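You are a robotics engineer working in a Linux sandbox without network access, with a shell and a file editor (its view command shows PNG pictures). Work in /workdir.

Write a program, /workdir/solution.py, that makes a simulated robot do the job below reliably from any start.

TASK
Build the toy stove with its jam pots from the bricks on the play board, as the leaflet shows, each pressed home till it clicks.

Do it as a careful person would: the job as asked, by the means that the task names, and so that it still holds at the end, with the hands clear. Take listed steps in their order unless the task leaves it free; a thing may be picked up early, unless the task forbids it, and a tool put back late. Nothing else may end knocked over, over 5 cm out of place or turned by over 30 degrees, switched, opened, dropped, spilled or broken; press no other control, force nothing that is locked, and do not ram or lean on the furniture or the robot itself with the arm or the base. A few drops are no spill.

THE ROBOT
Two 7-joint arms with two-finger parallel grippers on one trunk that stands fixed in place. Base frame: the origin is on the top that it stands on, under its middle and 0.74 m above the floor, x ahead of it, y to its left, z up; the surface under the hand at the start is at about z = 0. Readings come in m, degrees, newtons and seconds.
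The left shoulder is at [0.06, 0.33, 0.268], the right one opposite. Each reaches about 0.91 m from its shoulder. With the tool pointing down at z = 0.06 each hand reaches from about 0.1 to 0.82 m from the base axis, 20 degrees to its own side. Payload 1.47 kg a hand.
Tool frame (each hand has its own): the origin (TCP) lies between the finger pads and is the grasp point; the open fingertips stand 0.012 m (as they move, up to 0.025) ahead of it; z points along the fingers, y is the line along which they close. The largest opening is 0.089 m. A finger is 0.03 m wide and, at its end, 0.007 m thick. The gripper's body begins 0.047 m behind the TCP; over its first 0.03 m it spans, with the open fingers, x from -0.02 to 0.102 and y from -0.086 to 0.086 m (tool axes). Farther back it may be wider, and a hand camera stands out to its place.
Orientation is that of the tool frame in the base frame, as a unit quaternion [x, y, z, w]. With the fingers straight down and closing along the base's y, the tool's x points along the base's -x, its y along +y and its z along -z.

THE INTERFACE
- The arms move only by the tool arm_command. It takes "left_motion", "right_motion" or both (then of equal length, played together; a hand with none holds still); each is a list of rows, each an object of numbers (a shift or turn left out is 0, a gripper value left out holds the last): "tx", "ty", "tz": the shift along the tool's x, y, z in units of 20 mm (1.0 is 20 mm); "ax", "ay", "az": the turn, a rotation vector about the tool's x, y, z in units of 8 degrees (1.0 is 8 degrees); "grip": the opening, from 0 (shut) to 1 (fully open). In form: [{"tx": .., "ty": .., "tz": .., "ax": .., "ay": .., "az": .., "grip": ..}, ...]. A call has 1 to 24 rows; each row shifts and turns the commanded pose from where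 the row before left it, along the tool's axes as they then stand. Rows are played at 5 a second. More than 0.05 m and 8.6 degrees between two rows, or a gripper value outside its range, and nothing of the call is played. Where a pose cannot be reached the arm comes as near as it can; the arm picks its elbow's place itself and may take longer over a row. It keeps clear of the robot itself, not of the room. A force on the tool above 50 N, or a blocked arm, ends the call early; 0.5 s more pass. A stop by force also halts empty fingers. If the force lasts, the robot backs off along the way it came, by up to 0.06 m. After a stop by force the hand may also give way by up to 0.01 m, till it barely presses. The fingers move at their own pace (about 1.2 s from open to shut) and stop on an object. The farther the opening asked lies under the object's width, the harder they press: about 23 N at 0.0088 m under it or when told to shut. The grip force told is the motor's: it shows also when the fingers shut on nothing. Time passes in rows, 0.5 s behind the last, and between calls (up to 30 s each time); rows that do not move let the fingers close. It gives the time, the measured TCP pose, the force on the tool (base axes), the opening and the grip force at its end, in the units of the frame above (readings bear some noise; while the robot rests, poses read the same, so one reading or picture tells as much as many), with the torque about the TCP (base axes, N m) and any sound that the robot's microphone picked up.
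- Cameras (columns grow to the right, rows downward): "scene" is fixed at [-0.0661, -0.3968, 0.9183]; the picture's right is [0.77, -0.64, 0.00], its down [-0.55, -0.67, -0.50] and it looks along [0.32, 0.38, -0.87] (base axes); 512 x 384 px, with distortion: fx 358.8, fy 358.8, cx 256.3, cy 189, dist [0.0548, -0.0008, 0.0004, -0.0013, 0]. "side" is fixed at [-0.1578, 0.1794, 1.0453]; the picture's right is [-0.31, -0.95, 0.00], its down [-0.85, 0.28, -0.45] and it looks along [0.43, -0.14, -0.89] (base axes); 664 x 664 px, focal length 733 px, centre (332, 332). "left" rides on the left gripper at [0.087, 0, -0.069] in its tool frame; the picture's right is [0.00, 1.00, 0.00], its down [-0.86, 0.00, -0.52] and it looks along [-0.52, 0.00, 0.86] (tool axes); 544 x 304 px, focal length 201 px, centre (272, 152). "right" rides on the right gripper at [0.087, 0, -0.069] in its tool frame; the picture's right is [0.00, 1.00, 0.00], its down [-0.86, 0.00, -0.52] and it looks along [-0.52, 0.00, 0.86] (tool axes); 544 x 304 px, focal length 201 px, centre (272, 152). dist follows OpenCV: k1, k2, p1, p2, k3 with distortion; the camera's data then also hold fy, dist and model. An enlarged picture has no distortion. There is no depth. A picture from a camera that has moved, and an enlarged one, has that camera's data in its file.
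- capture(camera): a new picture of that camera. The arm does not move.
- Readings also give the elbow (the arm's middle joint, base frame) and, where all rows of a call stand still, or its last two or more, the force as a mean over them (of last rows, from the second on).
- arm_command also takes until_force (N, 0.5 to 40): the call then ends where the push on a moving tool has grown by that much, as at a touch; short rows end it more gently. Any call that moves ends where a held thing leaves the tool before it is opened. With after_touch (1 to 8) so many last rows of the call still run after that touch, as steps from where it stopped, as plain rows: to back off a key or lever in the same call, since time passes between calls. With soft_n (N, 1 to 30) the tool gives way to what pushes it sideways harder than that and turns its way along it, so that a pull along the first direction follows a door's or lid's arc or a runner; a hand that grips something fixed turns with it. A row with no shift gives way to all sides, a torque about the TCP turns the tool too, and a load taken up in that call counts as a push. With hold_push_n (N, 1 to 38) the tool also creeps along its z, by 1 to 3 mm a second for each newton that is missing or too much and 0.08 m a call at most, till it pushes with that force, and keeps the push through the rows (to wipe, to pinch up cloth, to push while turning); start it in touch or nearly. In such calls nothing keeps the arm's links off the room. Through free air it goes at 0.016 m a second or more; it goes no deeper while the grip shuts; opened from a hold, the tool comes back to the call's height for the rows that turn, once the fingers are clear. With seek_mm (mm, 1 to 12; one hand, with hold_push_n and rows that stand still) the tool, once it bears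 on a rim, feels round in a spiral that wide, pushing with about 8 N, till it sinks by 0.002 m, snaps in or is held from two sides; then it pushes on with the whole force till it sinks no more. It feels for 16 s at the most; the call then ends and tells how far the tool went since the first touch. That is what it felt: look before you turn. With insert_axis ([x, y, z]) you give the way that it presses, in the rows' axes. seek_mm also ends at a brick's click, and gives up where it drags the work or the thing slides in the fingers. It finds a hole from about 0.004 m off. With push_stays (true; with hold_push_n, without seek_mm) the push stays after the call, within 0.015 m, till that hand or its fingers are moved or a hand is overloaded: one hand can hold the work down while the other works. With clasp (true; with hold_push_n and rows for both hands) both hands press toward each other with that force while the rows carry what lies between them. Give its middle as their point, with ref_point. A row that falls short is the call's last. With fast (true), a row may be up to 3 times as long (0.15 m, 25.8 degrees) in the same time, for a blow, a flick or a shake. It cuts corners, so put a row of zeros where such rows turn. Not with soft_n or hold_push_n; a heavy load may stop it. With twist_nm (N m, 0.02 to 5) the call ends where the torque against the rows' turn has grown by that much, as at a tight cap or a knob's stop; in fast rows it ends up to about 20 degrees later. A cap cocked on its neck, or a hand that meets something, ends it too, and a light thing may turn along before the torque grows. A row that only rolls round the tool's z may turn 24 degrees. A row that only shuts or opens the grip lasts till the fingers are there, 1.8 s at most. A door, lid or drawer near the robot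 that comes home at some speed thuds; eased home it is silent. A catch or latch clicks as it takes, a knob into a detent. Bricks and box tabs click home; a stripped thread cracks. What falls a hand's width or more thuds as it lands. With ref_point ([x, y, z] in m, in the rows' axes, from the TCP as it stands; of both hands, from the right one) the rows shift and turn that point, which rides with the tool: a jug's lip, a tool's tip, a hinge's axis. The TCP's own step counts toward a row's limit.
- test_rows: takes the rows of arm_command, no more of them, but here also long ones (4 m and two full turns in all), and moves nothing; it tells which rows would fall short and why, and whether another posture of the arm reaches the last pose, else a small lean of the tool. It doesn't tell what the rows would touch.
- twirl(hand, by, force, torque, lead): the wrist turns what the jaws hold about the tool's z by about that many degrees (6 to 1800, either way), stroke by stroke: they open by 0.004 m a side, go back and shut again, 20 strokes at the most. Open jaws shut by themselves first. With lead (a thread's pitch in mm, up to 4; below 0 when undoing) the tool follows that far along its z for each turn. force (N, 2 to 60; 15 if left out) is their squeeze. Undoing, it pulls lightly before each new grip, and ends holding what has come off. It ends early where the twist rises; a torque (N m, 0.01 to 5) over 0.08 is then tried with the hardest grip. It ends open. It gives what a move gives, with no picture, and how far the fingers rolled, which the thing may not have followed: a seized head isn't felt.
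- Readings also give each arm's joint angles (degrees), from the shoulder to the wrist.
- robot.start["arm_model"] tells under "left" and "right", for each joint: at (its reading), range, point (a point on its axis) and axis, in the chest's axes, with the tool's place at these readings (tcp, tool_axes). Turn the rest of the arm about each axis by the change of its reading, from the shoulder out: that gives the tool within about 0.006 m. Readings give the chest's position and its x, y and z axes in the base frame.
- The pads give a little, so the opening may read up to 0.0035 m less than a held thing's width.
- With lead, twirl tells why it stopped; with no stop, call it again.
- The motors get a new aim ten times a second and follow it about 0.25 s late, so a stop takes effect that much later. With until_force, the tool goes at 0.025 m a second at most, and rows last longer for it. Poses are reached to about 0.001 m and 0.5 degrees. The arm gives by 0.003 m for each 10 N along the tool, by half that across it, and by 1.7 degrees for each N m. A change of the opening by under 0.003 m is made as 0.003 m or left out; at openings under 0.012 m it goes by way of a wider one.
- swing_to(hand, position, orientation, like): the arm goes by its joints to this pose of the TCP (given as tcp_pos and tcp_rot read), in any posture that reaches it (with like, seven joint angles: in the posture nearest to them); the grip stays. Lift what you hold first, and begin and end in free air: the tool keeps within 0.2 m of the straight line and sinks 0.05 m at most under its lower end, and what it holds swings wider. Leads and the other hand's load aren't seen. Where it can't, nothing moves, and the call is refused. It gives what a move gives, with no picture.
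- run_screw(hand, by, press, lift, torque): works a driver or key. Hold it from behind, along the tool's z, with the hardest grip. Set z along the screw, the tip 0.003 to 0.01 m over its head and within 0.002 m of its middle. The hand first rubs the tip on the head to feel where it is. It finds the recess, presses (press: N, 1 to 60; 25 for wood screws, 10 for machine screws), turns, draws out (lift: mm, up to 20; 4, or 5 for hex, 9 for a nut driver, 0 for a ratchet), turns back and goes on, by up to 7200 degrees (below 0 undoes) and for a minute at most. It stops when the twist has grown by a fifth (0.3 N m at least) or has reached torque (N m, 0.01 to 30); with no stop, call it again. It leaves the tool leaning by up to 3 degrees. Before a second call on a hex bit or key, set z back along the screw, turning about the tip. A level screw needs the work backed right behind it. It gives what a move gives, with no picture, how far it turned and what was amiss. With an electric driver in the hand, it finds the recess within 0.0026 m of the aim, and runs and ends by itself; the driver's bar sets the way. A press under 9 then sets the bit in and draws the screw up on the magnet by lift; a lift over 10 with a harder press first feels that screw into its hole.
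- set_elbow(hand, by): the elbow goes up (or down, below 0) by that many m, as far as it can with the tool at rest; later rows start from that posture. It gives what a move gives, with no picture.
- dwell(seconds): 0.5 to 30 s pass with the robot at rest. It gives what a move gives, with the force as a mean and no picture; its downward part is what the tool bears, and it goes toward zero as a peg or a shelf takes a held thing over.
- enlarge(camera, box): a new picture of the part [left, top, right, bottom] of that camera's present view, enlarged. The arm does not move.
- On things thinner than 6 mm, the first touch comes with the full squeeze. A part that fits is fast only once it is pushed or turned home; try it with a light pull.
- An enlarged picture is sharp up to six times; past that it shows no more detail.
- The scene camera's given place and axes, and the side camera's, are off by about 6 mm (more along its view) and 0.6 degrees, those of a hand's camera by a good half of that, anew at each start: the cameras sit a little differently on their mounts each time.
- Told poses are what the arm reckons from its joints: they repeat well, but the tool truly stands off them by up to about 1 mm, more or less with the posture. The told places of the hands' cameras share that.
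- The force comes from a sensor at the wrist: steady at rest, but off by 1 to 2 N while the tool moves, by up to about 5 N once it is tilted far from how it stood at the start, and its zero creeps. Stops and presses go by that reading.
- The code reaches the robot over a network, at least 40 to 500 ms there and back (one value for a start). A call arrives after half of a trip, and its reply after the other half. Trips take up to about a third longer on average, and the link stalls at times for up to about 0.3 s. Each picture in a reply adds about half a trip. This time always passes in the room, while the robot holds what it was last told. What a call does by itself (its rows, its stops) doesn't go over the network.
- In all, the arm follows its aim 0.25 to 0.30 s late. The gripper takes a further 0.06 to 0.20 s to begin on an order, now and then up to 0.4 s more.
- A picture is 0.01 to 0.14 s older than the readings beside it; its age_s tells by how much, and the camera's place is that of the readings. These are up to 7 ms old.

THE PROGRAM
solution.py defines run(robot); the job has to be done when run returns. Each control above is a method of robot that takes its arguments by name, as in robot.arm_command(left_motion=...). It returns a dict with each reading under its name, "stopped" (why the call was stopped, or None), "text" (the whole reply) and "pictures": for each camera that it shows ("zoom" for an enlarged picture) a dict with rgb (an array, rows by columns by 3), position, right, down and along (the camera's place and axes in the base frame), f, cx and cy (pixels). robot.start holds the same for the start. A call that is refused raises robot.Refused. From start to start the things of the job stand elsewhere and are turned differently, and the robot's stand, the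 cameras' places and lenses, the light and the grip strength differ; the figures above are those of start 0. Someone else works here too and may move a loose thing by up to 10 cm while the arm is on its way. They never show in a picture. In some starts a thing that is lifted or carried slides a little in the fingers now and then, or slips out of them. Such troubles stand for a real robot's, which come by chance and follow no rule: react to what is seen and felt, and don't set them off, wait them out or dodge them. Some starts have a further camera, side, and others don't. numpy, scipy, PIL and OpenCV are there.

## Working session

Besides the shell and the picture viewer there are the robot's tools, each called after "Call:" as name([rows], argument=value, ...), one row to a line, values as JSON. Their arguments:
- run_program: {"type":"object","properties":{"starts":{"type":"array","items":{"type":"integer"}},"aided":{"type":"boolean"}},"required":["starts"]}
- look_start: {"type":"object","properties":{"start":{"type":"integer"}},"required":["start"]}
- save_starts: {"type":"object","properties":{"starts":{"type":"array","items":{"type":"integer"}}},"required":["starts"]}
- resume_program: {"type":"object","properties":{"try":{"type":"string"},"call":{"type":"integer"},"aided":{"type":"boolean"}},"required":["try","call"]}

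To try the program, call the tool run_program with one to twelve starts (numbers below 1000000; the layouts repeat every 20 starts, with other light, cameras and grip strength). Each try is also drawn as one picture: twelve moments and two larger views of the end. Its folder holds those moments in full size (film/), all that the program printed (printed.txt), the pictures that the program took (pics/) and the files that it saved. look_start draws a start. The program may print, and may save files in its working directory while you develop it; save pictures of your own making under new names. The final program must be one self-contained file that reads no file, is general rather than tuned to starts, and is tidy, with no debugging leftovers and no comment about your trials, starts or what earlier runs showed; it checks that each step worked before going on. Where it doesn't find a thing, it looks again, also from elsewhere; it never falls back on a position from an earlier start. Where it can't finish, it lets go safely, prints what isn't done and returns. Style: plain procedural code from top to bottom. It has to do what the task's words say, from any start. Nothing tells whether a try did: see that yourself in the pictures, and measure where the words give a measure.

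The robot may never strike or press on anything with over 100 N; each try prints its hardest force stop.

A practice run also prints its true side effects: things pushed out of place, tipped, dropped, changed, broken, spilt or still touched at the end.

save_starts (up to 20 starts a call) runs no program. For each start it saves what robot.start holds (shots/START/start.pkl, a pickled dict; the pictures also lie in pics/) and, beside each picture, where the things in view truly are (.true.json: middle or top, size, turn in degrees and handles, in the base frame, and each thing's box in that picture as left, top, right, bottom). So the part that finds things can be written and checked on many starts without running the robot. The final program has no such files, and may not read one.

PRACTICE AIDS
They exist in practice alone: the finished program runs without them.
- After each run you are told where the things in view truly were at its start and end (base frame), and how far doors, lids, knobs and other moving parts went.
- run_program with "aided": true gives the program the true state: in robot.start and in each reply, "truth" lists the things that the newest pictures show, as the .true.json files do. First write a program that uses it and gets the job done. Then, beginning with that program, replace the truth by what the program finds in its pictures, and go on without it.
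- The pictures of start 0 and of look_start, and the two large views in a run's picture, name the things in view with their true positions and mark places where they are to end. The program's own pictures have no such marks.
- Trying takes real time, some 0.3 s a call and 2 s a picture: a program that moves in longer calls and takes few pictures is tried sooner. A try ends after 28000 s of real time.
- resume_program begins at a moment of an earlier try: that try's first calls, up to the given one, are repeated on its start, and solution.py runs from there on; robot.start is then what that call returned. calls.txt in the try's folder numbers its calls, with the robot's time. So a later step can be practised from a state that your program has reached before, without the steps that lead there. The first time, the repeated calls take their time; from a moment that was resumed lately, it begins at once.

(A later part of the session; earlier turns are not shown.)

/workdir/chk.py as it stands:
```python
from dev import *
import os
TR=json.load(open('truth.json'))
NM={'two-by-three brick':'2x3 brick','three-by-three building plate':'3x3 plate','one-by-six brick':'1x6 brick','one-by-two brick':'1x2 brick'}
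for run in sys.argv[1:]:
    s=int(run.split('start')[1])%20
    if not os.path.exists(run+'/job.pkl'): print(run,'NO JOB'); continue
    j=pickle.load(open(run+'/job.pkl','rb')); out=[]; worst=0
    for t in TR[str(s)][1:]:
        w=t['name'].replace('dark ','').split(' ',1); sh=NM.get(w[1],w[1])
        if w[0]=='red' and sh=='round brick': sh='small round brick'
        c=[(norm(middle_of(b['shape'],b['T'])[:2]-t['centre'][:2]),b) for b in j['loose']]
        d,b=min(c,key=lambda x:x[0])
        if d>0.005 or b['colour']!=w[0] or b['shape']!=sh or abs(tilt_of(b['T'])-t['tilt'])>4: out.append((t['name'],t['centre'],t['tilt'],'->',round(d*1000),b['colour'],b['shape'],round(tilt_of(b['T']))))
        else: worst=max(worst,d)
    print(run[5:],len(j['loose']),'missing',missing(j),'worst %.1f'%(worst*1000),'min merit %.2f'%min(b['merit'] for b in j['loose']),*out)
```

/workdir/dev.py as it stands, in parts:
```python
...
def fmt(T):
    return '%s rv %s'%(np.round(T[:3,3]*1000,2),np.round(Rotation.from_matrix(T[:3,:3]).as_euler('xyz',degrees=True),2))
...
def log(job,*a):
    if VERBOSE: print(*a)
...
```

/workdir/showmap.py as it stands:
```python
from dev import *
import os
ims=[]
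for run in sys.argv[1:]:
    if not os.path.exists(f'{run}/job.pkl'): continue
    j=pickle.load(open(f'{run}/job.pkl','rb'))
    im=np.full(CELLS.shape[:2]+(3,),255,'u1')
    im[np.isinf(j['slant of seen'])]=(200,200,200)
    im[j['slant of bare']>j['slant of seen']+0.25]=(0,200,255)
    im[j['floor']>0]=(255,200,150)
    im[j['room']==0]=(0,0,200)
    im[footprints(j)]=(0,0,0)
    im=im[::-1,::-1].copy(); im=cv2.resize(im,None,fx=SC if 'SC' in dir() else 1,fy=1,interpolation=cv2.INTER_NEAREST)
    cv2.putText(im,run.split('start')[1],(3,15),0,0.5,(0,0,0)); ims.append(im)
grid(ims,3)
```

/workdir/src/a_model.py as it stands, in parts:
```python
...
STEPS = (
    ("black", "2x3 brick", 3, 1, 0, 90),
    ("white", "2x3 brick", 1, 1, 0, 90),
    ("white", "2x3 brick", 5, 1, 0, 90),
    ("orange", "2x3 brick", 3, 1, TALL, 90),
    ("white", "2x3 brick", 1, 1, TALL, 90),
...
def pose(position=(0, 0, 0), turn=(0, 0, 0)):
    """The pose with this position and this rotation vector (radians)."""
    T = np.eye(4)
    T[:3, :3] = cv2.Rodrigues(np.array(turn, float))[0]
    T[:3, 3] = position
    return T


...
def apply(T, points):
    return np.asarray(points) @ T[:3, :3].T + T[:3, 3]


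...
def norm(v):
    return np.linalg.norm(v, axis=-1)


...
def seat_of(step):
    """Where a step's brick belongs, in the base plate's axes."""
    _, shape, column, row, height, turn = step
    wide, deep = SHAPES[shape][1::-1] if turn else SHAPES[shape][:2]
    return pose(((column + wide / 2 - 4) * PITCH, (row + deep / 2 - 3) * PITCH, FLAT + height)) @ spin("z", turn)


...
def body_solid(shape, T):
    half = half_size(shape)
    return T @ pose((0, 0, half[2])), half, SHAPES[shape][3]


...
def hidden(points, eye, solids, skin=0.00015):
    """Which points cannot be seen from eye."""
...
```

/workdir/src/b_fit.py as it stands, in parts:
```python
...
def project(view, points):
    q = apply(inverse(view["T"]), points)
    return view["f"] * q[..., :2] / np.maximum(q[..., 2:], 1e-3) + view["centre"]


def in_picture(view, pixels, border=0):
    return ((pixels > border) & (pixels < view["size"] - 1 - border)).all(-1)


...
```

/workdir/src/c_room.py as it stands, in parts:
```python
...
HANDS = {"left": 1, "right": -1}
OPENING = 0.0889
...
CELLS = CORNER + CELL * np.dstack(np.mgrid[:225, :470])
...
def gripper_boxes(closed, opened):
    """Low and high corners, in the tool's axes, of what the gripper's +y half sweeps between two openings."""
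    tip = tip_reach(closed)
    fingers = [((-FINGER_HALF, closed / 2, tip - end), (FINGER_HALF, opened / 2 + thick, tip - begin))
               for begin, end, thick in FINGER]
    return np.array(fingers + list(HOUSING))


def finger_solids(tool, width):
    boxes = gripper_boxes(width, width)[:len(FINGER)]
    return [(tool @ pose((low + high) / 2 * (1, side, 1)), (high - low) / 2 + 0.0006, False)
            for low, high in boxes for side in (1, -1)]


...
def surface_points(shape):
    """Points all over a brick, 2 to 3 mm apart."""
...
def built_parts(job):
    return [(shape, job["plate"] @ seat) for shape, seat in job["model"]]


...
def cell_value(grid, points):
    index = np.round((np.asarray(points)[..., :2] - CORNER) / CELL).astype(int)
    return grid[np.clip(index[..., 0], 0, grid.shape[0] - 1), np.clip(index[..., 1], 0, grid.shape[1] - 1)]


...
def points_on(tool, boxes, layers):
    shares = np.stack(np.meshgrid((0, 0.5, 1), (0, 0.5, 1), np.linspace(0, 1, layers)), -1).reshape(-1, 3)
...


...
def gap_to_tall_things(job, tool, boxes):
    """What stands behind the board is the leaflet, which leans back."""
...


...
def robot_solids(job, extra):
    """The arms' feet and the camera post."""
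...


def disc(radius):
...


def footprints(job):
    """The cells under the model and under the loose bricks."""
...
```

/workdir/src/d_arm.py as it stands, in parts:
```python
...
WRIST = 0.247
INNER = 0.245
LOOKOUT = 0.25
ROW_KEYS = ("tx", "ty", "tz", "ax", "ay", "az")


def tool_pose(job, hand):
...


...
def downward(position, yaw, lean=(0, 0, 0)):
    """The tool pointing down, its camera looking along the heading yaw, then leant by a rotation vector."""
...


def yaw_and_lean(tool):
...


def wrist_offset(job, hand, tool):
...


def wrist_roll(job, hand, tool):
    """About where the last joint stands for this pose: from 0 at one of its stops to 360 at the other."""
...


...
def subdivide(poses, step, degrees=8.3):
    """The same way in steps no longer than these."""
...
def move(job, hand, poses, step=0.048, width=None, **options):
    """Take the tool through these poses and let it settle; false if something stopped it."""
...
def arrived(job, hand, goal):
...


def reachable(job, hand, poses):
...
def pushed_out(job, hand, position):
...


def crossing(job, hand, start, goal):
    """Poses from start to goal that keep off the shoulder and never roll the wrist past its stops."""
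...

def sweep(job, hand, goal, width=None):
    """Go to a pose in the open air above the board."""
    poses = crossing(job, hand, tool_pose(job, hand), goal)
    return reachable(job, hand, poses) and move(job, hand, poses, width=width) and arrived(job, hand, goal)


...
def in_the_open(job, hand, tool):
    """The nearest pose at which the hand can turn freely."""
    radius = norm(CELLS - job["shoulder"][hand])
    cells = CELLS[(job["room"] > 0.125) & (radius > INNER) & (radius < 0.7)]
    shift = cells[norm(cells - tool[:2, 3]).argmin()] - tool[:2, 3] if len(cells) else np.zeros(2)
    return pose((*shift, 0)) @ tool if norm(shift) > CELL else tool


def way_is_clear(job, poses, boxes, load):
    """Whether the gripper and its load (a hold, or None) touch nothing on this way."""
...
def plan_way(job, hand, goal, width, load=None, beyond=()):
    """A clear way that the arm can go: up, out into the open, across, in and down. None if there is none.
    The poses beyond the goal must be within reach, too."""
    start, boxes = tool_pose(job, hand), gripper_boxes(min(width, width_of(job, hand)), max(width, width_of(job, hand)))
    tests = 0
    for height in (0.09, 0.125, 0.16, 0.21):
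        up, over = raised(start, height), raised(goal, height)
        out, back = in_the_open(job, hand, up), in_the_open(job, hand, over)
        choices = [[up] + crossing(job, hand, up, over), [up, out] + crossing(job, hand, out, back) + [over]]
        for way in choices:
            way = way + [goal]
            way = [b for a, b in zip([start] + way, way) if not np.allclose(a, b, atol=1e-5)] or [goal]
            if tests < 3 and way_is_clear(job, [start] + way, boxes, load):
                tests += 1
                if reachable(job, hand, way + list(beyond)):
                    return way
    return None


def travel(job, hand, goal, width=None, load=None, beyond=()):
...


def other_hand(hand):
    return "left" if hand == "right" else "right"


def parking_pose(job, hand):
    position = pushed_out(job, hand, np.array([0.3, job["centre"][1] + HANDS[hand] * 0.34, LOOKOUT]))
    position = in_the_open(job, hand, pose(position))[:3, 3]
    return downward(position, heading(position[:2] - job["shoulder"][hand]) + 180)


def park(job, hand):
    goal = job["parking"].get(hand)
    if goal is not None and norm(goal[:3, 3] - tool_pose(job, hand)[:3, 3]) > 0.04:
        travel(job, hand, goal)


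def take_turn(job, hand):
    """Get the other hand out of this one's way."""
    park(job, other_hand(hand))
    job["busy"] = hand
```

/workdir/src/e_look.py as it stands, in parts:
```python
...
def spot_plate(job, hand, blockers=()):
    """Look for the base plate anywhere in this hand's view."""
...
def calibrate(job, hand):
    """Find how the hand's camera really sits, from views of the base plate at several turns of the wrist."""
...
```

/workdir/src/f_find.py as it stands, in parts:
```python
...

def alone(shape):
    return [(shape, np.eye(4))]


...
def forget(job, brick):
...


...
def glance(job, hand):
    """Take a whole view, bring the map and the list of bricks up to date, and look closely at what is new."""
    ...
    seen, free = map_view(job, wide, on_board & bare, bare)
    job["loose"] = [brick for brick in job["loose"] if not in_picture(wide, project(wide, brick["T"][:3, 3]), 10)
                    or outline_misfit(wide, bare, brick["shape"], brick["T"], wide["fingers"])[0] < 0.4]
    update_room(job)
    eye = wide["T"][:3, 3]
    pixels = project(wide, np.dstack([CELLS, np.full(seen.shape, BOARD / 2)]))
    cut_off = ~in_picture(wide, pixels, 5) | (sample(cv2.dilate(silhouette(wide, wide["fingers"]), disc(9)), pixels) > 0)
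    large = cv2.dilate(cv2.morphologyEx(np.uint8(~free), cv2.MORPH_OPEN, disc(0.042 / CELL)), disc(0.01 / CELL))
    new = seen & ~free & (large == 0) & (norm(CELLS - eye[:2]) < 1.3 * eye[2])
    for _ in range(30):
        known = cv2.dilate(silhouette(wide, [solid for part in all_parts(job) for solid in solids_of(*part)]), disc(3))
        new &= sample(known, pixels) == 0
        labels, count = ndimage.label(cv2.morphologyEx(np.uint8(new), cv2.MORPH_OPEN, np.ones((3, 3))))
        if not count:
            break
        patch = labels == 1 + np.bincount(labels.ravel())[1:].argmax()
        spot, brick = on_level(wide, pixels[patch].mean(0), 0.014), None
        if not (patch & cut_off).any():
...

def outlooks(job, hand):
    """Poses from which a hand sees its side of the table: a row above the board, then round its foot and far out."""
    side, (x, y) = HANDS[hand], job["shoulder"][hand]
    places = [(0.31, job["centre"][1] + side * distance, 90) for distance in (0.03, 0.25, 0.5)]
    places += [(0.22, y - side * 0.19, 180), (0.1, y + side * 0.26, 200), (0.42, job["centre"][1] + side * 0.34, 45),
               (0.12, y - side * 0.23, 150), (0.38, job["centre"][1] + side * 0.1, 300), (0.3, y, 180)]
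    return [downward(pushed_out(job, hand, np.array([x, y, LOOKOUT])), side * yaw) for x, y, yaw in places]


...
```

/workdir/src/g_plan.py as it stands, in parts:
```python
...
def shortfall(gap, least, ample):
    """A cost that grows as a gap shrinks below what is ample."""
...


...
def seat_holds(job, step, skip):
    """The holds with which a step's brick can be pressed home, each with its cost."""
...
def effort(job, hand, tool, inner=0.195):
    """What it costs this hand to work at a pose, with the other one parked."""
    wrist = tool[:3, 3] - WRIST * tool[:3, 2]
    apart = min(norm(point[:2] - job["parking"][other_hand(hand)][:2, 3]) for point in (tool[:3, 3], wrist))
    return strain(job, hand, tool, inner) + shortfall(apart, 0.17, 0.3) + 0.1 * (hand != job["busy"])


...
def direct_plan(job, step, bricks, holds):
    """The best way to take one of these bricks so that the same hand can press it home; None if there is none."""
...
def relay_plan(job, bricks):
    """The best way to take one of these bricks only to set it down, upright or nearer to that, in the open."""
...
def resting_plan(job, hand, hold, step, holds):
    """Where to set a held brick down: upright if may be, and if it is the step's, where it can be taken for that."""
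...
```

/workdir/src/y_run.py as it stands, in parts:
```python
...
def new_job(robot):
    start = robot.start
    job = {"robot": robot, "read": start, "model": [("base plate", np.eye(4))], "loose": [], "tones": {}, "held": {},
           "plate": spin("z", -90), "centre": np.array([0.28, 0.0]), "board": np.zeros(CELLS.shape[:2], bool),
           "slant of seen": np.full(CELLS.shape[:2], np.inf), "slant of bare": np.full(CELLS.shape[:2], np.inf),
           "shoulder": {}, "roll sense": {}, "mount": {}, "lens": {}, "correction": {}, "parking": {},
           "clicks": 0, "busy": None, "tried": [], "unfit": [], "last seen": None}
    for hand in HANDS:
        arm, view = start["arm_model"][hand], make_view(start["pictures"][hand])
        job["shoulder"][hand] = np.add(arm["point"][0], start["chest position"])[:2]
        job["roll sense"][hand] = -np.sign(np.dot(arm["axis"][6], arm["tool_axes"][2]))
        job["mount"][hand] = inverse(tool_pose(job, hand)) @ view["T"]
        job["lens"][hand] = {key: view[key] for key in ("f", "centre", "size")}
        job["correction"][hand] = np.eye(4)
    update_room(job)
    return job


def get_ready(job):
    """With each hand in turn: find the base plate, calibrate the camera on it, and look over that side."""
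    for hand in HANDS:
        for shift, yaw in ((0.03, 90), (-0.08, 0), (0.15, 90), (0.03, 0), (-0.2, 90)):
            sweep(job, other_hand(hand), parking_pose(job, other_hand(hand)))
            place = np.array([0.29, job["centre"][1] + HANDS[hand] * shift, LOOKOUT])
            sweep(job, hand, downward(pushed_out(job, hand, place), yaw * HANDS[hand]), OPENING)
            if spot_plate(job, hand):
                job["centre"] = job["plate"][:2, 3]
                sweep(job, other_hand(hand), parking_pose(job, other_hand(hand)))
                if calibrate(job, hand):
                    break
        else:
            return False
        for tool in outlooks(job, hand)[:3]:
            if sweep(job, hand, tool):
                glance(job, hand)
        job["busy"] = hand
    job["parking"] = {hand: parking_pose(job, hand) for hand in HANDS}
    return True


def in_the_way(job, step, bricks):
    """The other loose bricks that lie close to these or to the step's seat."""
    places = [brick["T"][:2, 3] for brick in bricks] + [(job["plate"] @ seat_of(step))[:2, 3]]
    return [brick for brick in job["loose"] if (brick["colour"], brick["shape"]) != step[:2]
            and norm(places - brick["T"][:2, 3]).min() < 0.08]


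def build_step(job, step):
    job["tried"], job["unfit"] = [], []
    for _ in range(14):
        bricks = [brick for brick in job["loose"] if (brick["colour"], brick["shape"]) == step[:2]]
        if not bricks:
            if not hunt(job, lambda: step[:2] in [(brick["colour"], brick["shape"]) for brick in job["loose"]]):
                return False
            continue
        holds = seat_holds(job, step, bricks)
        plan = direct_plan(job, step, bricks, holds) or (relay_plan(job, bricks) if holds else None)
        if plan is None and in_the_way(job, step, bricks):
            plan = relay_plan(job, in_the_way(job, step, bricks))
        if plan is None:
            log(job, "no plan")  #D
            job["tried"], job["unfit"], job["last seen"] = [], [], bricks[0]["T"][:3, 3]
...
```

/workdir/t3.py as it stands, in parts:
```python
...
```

View /workdir/v/a.png

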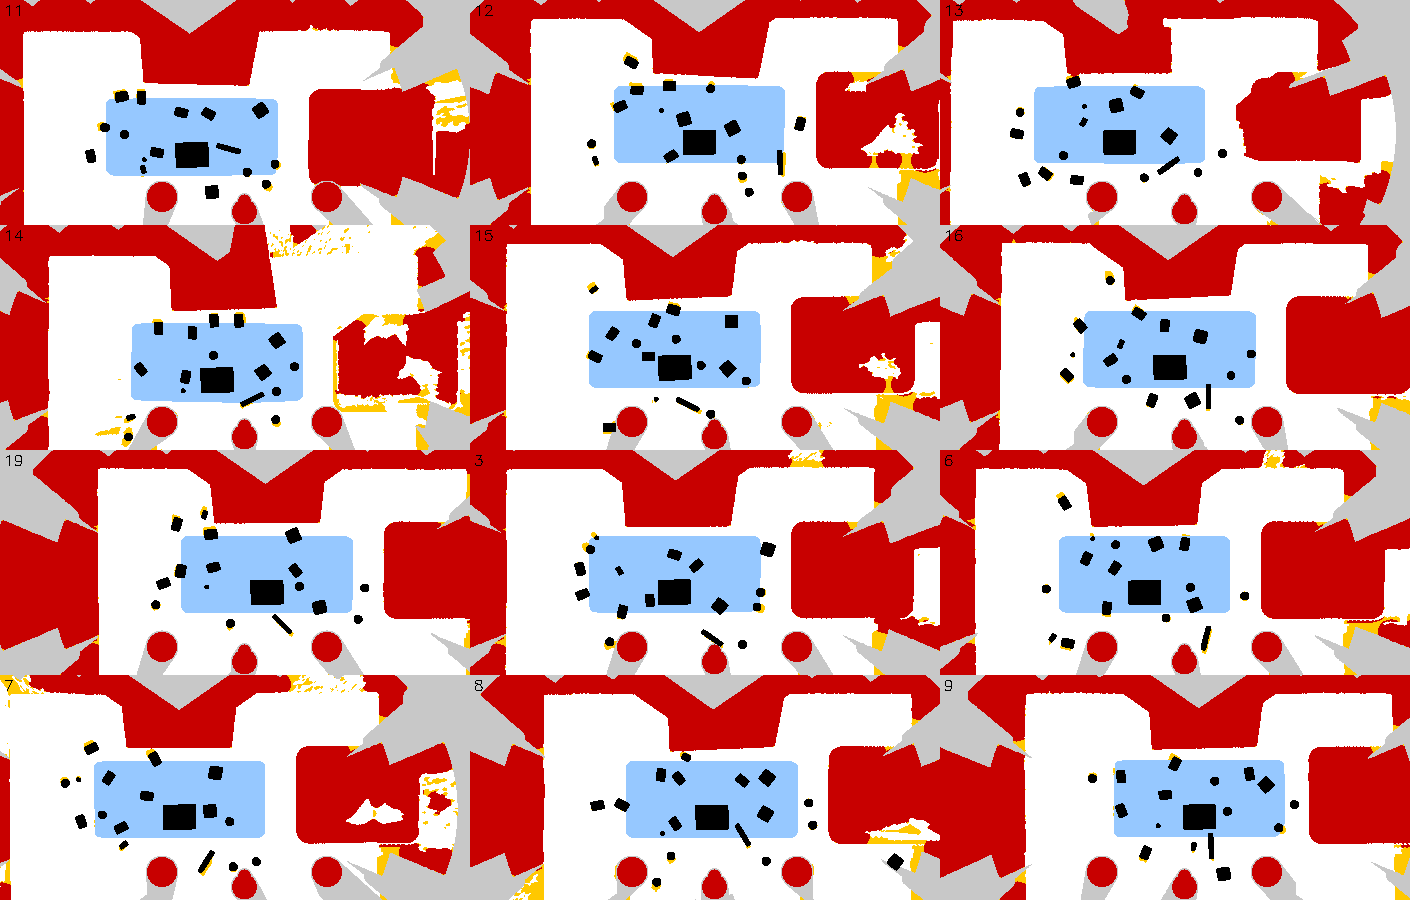

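```bash
cd /workdir
python3 - <<'E'
s=open('/workdir/src/d_arm.py').read()
s=s.replace('''def sweep(job, hand, goal, width=None):
    """Go to a pose in the open air above the board."""
    poses = crossing(job, hand, tool_pose(job, hand), goal)
    return reachable(job, hand, poses) and move(job, hand, poses, width=width) and arrived(job, hand, goal)
''','''def other_hand(hand):
    return "left" if hand == "right" else "right"


def gap_to_other_arm(job, hand, tool):
    other = other_hand(hand)
    wrist, palm = apply(tool_pose(job, other), [(0, 0, -WRIST), (0, 0, -0.07)])
    shoulder, elbow = np.array([*job["shoulder"][other], job["read"]["chest position"][2]]), np.array(job["read"][other + "_elbow"])
    points, gaps = points_on(tool, gripper_boxes(OPENING, OPENING), 5), []
    for a, b, radius in ((shoulder, elbow, 0.07), (elbow, wrist, 0.065), (wrist, palm, 0.1)):
        share = np.clip((points - a) @ (b - a) / norm(b - a) ** 2, 0, 1)
        gaps.append(norm(points - a - share[:, None] * (b - a)).min() - radius)
    return min(gaps)


def clear_of_other_arm(job, hand, poses):
    gaps = [gap_to_other_arm(job, hand, tool) for tool in subdivide(poses, 0.03, 20)]
    if min(gaps) < 0.04: log(job, "  other arm gap %.0f" % (1000 * min(gaps)))  #D
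    return min(gaps) > min(0.015, gaps[0] - 0.005)


def sweep(job, hand, goal, width=None):
    """Go to a pose in the open air above the board."""
    start = tool_pose(job, hand)
    poses = crossing(job, hand, start, goal)
    return (clear_of_other_arm(job, hand, [start] + poses) and reachable(job, hand, poses)
            and move(job, hand, poses, width=width) and arrived(job, hand, goal))
''')
s=s.replace('''def other_hand(hand):
    return "left" if hand == "right" else "right"


def parking_pose(job, hand):
    position = pushed_out(job, hand, np.array([0.3, job["centre"][1] + HANDS[hand] * 0.34, LOOKOUT]))
    position = in_the_open(job, hand, pose(position))[:3, 3]
''','''def parking_pose(job, hand, y):
    position = pushed_out(job, hand, np.array([0.3, y, LOOKOUT]))
''')
s=s.replace('cells = CELLS[(job["room"] > 0.125) & (radius > INNER) & (radius < 0.7)]','cells = CELLS[(job["room"] > 0.125) & (radius > INNER) & (radius < 0.7) & (job["slant of seen"] < 1.3)]')
s=s.replace('if tests < 3 and way_is_clear(job, [start] + way, boxes, load):','if tests < 3 and way_is_clear(job, [start] + way, boxes, load) and clear_of_other_arm(job, hand, [start] + way):')
open('/workdir/src/d_arm.py','w').write(s)

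s=open('/workdir/src/g_plan.py').read()
s=s.replace("shortfall(apart, 0.17, 0.3)","shortfall(apart, 0.2, 0.3)")
open('/workdir/src/g_plan.py','w').write(s)

s=open('/workdir/src/f_find.py').read()
old=s[s.index('def outlooks'):]
s=s.replace(old,'''def in_sight(job, hand, tool, points):
    """Which points on the table this hand's camera would see well from a pose, with the fingers open."""
    lens = dict(job["lens"][hand], T=tool @ job["mount"][hand])
    eye = lens["T"][:3, 3]
    solids = robot_solids(job, 0.015) + [body_solid(shape, T) for shape, T in built_parts(job)[1::3]]
    solids += [(T, half + 0.004, False) for T, half, _ in finger_solids(tool, OPENING)]
    seen = in_picture(lens, project(lens, points), 25) & (norm(points[:, :2] - eye[:2]) < 1.1 * eye[2])
    seen[seen] = ~hidden(points[seen], eye, solids)
    return seen


def hunt(job, found):
    """Look from one place after another until found() is true: each time from where most is in sight of the
    ground that hasn't been seen bare yet, above all near the place where a brick was seen last."""
    if found():
        return True
    cells = CELLS[::4, ::4].reshape(-1, 2)
    cells = cells[(norm(cells - job["centre"]) < RANGE) & (cell_value(job["room"], cells) > 0.01)]
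    points, views = np.column_stack([cells, np.full(len(cells), 0.01)]), []
    for hand, x, y, yaw in product(HANDS, (0.1, 0.2, 0.3, 0.4), np.arange(-1, 5) * 0.12, range(0, 360, 45)):
        tool = downward((x, job["centre"][1] + HANDS[hand] * y, LOOKOUT), yaw)
        if effort(job, hand, tool) < 2 and gap_to_tall_things(job, tool, gripper_boxes(OPENING, OPENING)) > 0.03:
            views.append((hand, tool, in_sight(job, hand, tool, points)))
    likely = np.ones(len(cells))
    if job["last seen"] is not None:
        likely += 100 * np.exp(-(norm(cells - job["last seen"][:2]) / 0.1) ** 2)
    for _ in range(min(16, len(views))):
        open_ground = ~job["cleared"] & (cv2.dilate(np.uint8(footprints(job)), disc(3)) == 0)
        weights = likely * cell_value(open_ground, cells)
        worth = [weights[seen].sum() / (3 + effort(job, hand, tool) + (hand != job["busy"])) for hand, tool, seen in views]
        hand, tool, seen = views.pop(int(np.argmax(worth)))
        likely[seen] *= 0.5
        take_turn(job, hand)
        if travel(job, hand, tool, OPENING):
            glance(job, hand)
        if found():
            return True
    return False
''')
s=s.replace('''    new = seen & ~free & (large == 0) & (norm(CELLS - eye[:2]) < 1.3 * eye[2])
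''','''    near = (norm(CELLS - eye[:2]) < 1.3 * eye[2]) & (norm(CELLS - job["centre"]) < RANGE)
    new = seen & ~free & (large == 0) & near
    job["cleared"] |= free & near
''')
s=s.replace('''

def alone(shape):''','''
RANGE = 0.58


def alone(shape):''',1)
open('/workdir/src/f_find.py','w').write(s)

s=open('/workdir/src/y_run.py').read()
old=s[s.index('def get_ready'):s.index('def in_the_way')]
s=s.replace(old,'''def stand_aside(job, hand):
    side = HANDS[hand]
    goal = parking_pose(job, hand, side * (PARKED + max(side * job["centre"][1], 0)))
    return arrived(job, hand, goal) or sweep(job, hand, goal)


def get_ready(job):
    """With each hand in turn: find the base plate, calibrate the camera on it, and look over that side."""
    for hand, side in HANDS.items():
        for shift, yaw in ((0.03, 90), (-0.08, 0), (0.15, 90), (0.03, 0), (-0.2, 90)):
            stand_aside(job, other_hand(hand))
            place = np.array([0.29, job["centre"][1] + side * shift, LOOKOUT])
            sweep(job, hand, downward(pushed_out(job, hand, place), side * yaw), OPENING)
            if spot_plate(job, hand):
                job["centre"] = job["plate"][:2, 3]
                stand_aside(job, other_hand(hand))
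                if calibrate(job, hand):
                    break
        else:
            return False
        for distance in (0.03, 0.25, 0.5):
            place = np.array([0.31, job["centre"][1] + side * distance, LOOKOUT])
            if sweep(job, hand, downward(pushed_out(job, hand, place), side * 90)):
                glance(job, hand)
        job["busy"] = hand
    for hand, side in HANDS.items():
        job["parking"][hand] = in_the_open(job, hand, parking_pose(job, hand, job["centre"][1] + side * PARKED))
    return True


''')
s=s.replace('''        if not bricks:
            if not hunt''','''        if not bricks:
            job["cleared"][:] = False
            if not hunt''')
s=s.replace('''"clicks": 0,''','''"cleared": np.zeros(CELLS.shape[:2], bool), "clicks": 0,''')
open('/workdir/src/y_run.py','w').write(s)
s=open('/workdir/src/d_arm.py').read()
s=s.replace("LOOKOUT = 0.25\n","LOOKOUT = 0.25\nPARKED = 0.34\n")
open('/workdir/src/d_arm.py','w').write(s)
E
cat > simplan.py <<'E'
from dev import *
import dev
dev.VERBOSE=False
def desc(job,plan):
    y,lean=yaw_and_lean(plan['tool'])
    return '%s c%.1f at %s lean %.0f roll %.0f r %.2f'%(plan['hand'][0],plan['cost'],np.round(plan['tool'][:2,3],2),np.degrees(norm(lean)),wrist_roll(job,plan['hand'],plan['tool']),norm(wrist_offset(job,plan['hand'],plan['tool'])))
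full='-v' in sys.argv
for run in [a for a in sys.argv[1:] if a!='-v']:
    job=pickle.load(open(run+'/job.pkl','rb')); t0=time.time(); print(run)
    for step in STEPS:
        job['tried']=[]
        for k in range(6):
            bricks=[b for b in job['loose'] if (b['colour'],b['shape'])==step[:2]]
            t=time.time(); holds=seat_holds(job,step,bricks)
            plan=direct_plan(job,step,bricks,holds)
            if plan:
                job['busy']=plan['hand']
                G=plan['placing']
                if full or plan['cost']>6.5 or k: print('  ',step[:2],desc(job,plan),'| holds',len(holds),'place',np.round(G[:3,3]*1000,1),'yaw %.0f'%yaw_and_lean(G)[0],'%.1fs'%(time.time()-t))
                forget(job,plan['brick']); break
            plan=relay_plan(job,bricks)
            if not plan: print('  ',step[:2],'NO PLAN',len(holds),[fmt(b['T']) for b in bricks]); forget(job,bricks[0]); break
            job['busy']=plan['hand']; forget(job,plan['brick'])
            hold=dict(plan['hold'],colour=step[0]); t1=time.time()
            rest=resting_plan(job,plan['hand'],hold,step,holds)
            if not rest: print('  ',step[:2],'NO REST',desc(job,plan)); break
            T=rest['tool']@hold['H']
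            print('  ',step[:2],'RELAY',desc(job,plan),'->',fmt(T),'c%.1f'%rest['cost'],'%.1fs %.1fs'%(t1-t,time.time()-t1))
            T=pose((0,0,-apply(T,surface_points(step[1]))[:,2].min()+cell_value(job['floor'],T[:3,3])))@T
            job['loose'].append({'colour':step[0],'shape':step[1],'T':T})
        job['model'].append((step[1],seat_of(step)))
    print('   time %.1f'%(time.time()-t0))
E
./build.sh; python3 simplan.py -v runs/011_start8
```

```text
1719 solution.py
runs/011_start8
   ('black', '2x3 brick') l c2.2 at [0.25 0.16] lean 0 roll 166 r 0.26 | holds 168 place [-0.  -0.  31.4] yaw 90 0.3s
   ('white', '2x3 brick') l c2.2 at [0.45 0.21] lean 0 roll 284 r 0.41 | holds 32 place [ 0.   2.5 31.4] yaw 90 0.4s
   ('white', '2x3 brick') l c2.2 at [0.33 0.37] lean 7 roll 138 r 0.28 | holds 32 place [-0.  -2.5 31.4] yaw 90 0.6s
   ('orange', '2x3 brick') l c2.0 at [0.43 0.14] lean 0 roll 153 r 0.42 | holds 244 place [-0.  -0.  31.4] yaw 90 0.2s
   ('white', '2x3 brick') l c2.2 at [0.32 0.47] lean 0 roll 163 r 0.30 | holds 64 place [ 0.   2.5 31.4] yaw 90 0.2s
   ('white', '2x3 brick') r c2.4 at [ 0.42 -0.11] lean 0 roll 109 r 0.43 | holds 64 place [-0.  -2.5 31.4] yaw -90 0.3s
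   ('grey', '3x3 plate') r c4.4 at [ 0.29 -0.2 ] lean 0 roll 120 r 0.26 | holds 42 place [-0.   0.  24.7] yaw -0 0.1s
   ('grey', '3x3 plate') r c4.4 at [ 0.44 -0.21] lean 0 roll 124 r 0.40 | holds 36 place [-0.   0.  24.7] yaw -0 0.1s
   ('white', '1x6 brick') r c2.0 at [ 0.21 -0.11] lean 0 roll 155 r 0.26 | holds 84 place [-0.   0.  32.9] yaw -0 0.1s
   ('purple', 'round brick') r c6.1 at [ 0.25 -0.39] lean 10 roll 219 r 0.23 | holds 44 place [-0.  -6.8 35. ] yaw 90 1.3s
   ('blue', 'round brick') r c3.0 at [0.12 0.17] lean 0 roll 128 r 0.51 | holds 44 place [-0.  -2.5 32.7] yaw -90 1.8s
   ('red', 'round plate') r c4.8 at [ 0.34 -0.37] lean 0 roll 267 r 0.28 | holds 80 place [-1.9 -7.2 26.1] yaw 75 0.3s
   ('blue', 'round brick') r c6.0 at [0.02 0.23] lean 10 roll 293 r 0.54 | holds 1166 place [-1.1 -4.2 31.5] yaw 75 2.3s
   ('yellow', '1x2 brick') RELAY r c25.4 at [0.5  0.12] lean 0 roll 288 r 0.63 -> [370.8  -12.31  13.75] rv [  90.    0. -150.] c20.1 0.6s 0.1s
   ('yellow', '1x2 brick') RELAY r c22.2 at [ 0.36 -0.  ] lean 0 roll 73 r 0.45 -> [370.8    4.31  13.75] rv [ 90.   0. -30.] c20.1 11.8s 0.1s
   ('yellow', '1x2 brick') RELAY r c22.2 at [ 0.36 -0.01] lean 0 roll 193 r 0.45 -> [370.8    4.31  13.75] rv [ 90.   0. -30.] c20.1 10.2s 0.1s
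   ('yellow', '1x2 brick') RELAY r c22.2 at [ 0.36 -0.01] lean 0 roll 193 r 0.45 -> [370.8    4.31  13.75] rv [ 90.   0. -30.] c20.1 10.2s 0.1s
   ('yellow', '1x2 brick') RELAY r c22.2 at [ 0.36 -0.01] lean 0 roll 193 r 0.45 -> [370.8    4.31  13.75] rv [ 90.   0. -30.] c20.1 10.6s 0.1s
   ('yellow', '1x2 brick') RELAY r c22.2 at [ 0.36 -0.01] lean 0 roll 193 r 0.45 -> [370.8    4.31  13.75] rv [ 90.   0. -30.] c20.1 10.3s 0.1s
   ('black', 'round plate') l c5.4 at [ 0.1  -0.21] lean 0 roll 221 r 0.54 | holds 236 place [ 0.  -0.  26.1] yaw 120 0.3s
   ('red', 'small round brick') l c3.7 at [0.22 0.2 ] lean 10 roll 175 r 0.24 | holds 55 place [ 4.8 -4.8 31.7] yaw 135 19.8s
   time 82.4
```

```bash
cd /workdir && ls && wc -l src/*.py
```

```text
__pycache__
build.sh
chk.py
dev.py
exp
mk.sh
montage.py
pics
runs
shots
showmap.py
simplan.py
solution.py
src
src_bak1
start0
t1.py
t2.py
t3.py
tools_rect.py
truth.json
v
  213 src/a_model.py
  142 src/b_fit.py
  133 src/c_room.py
  218 src/d_arm.py
  187 src/e_look.py
  254 src/f_find.py
  200 src/g_plan.py
  236 src/h_hand.py
  111 src/y_run.py
   25 src/z_dev.py
 1719 total
```

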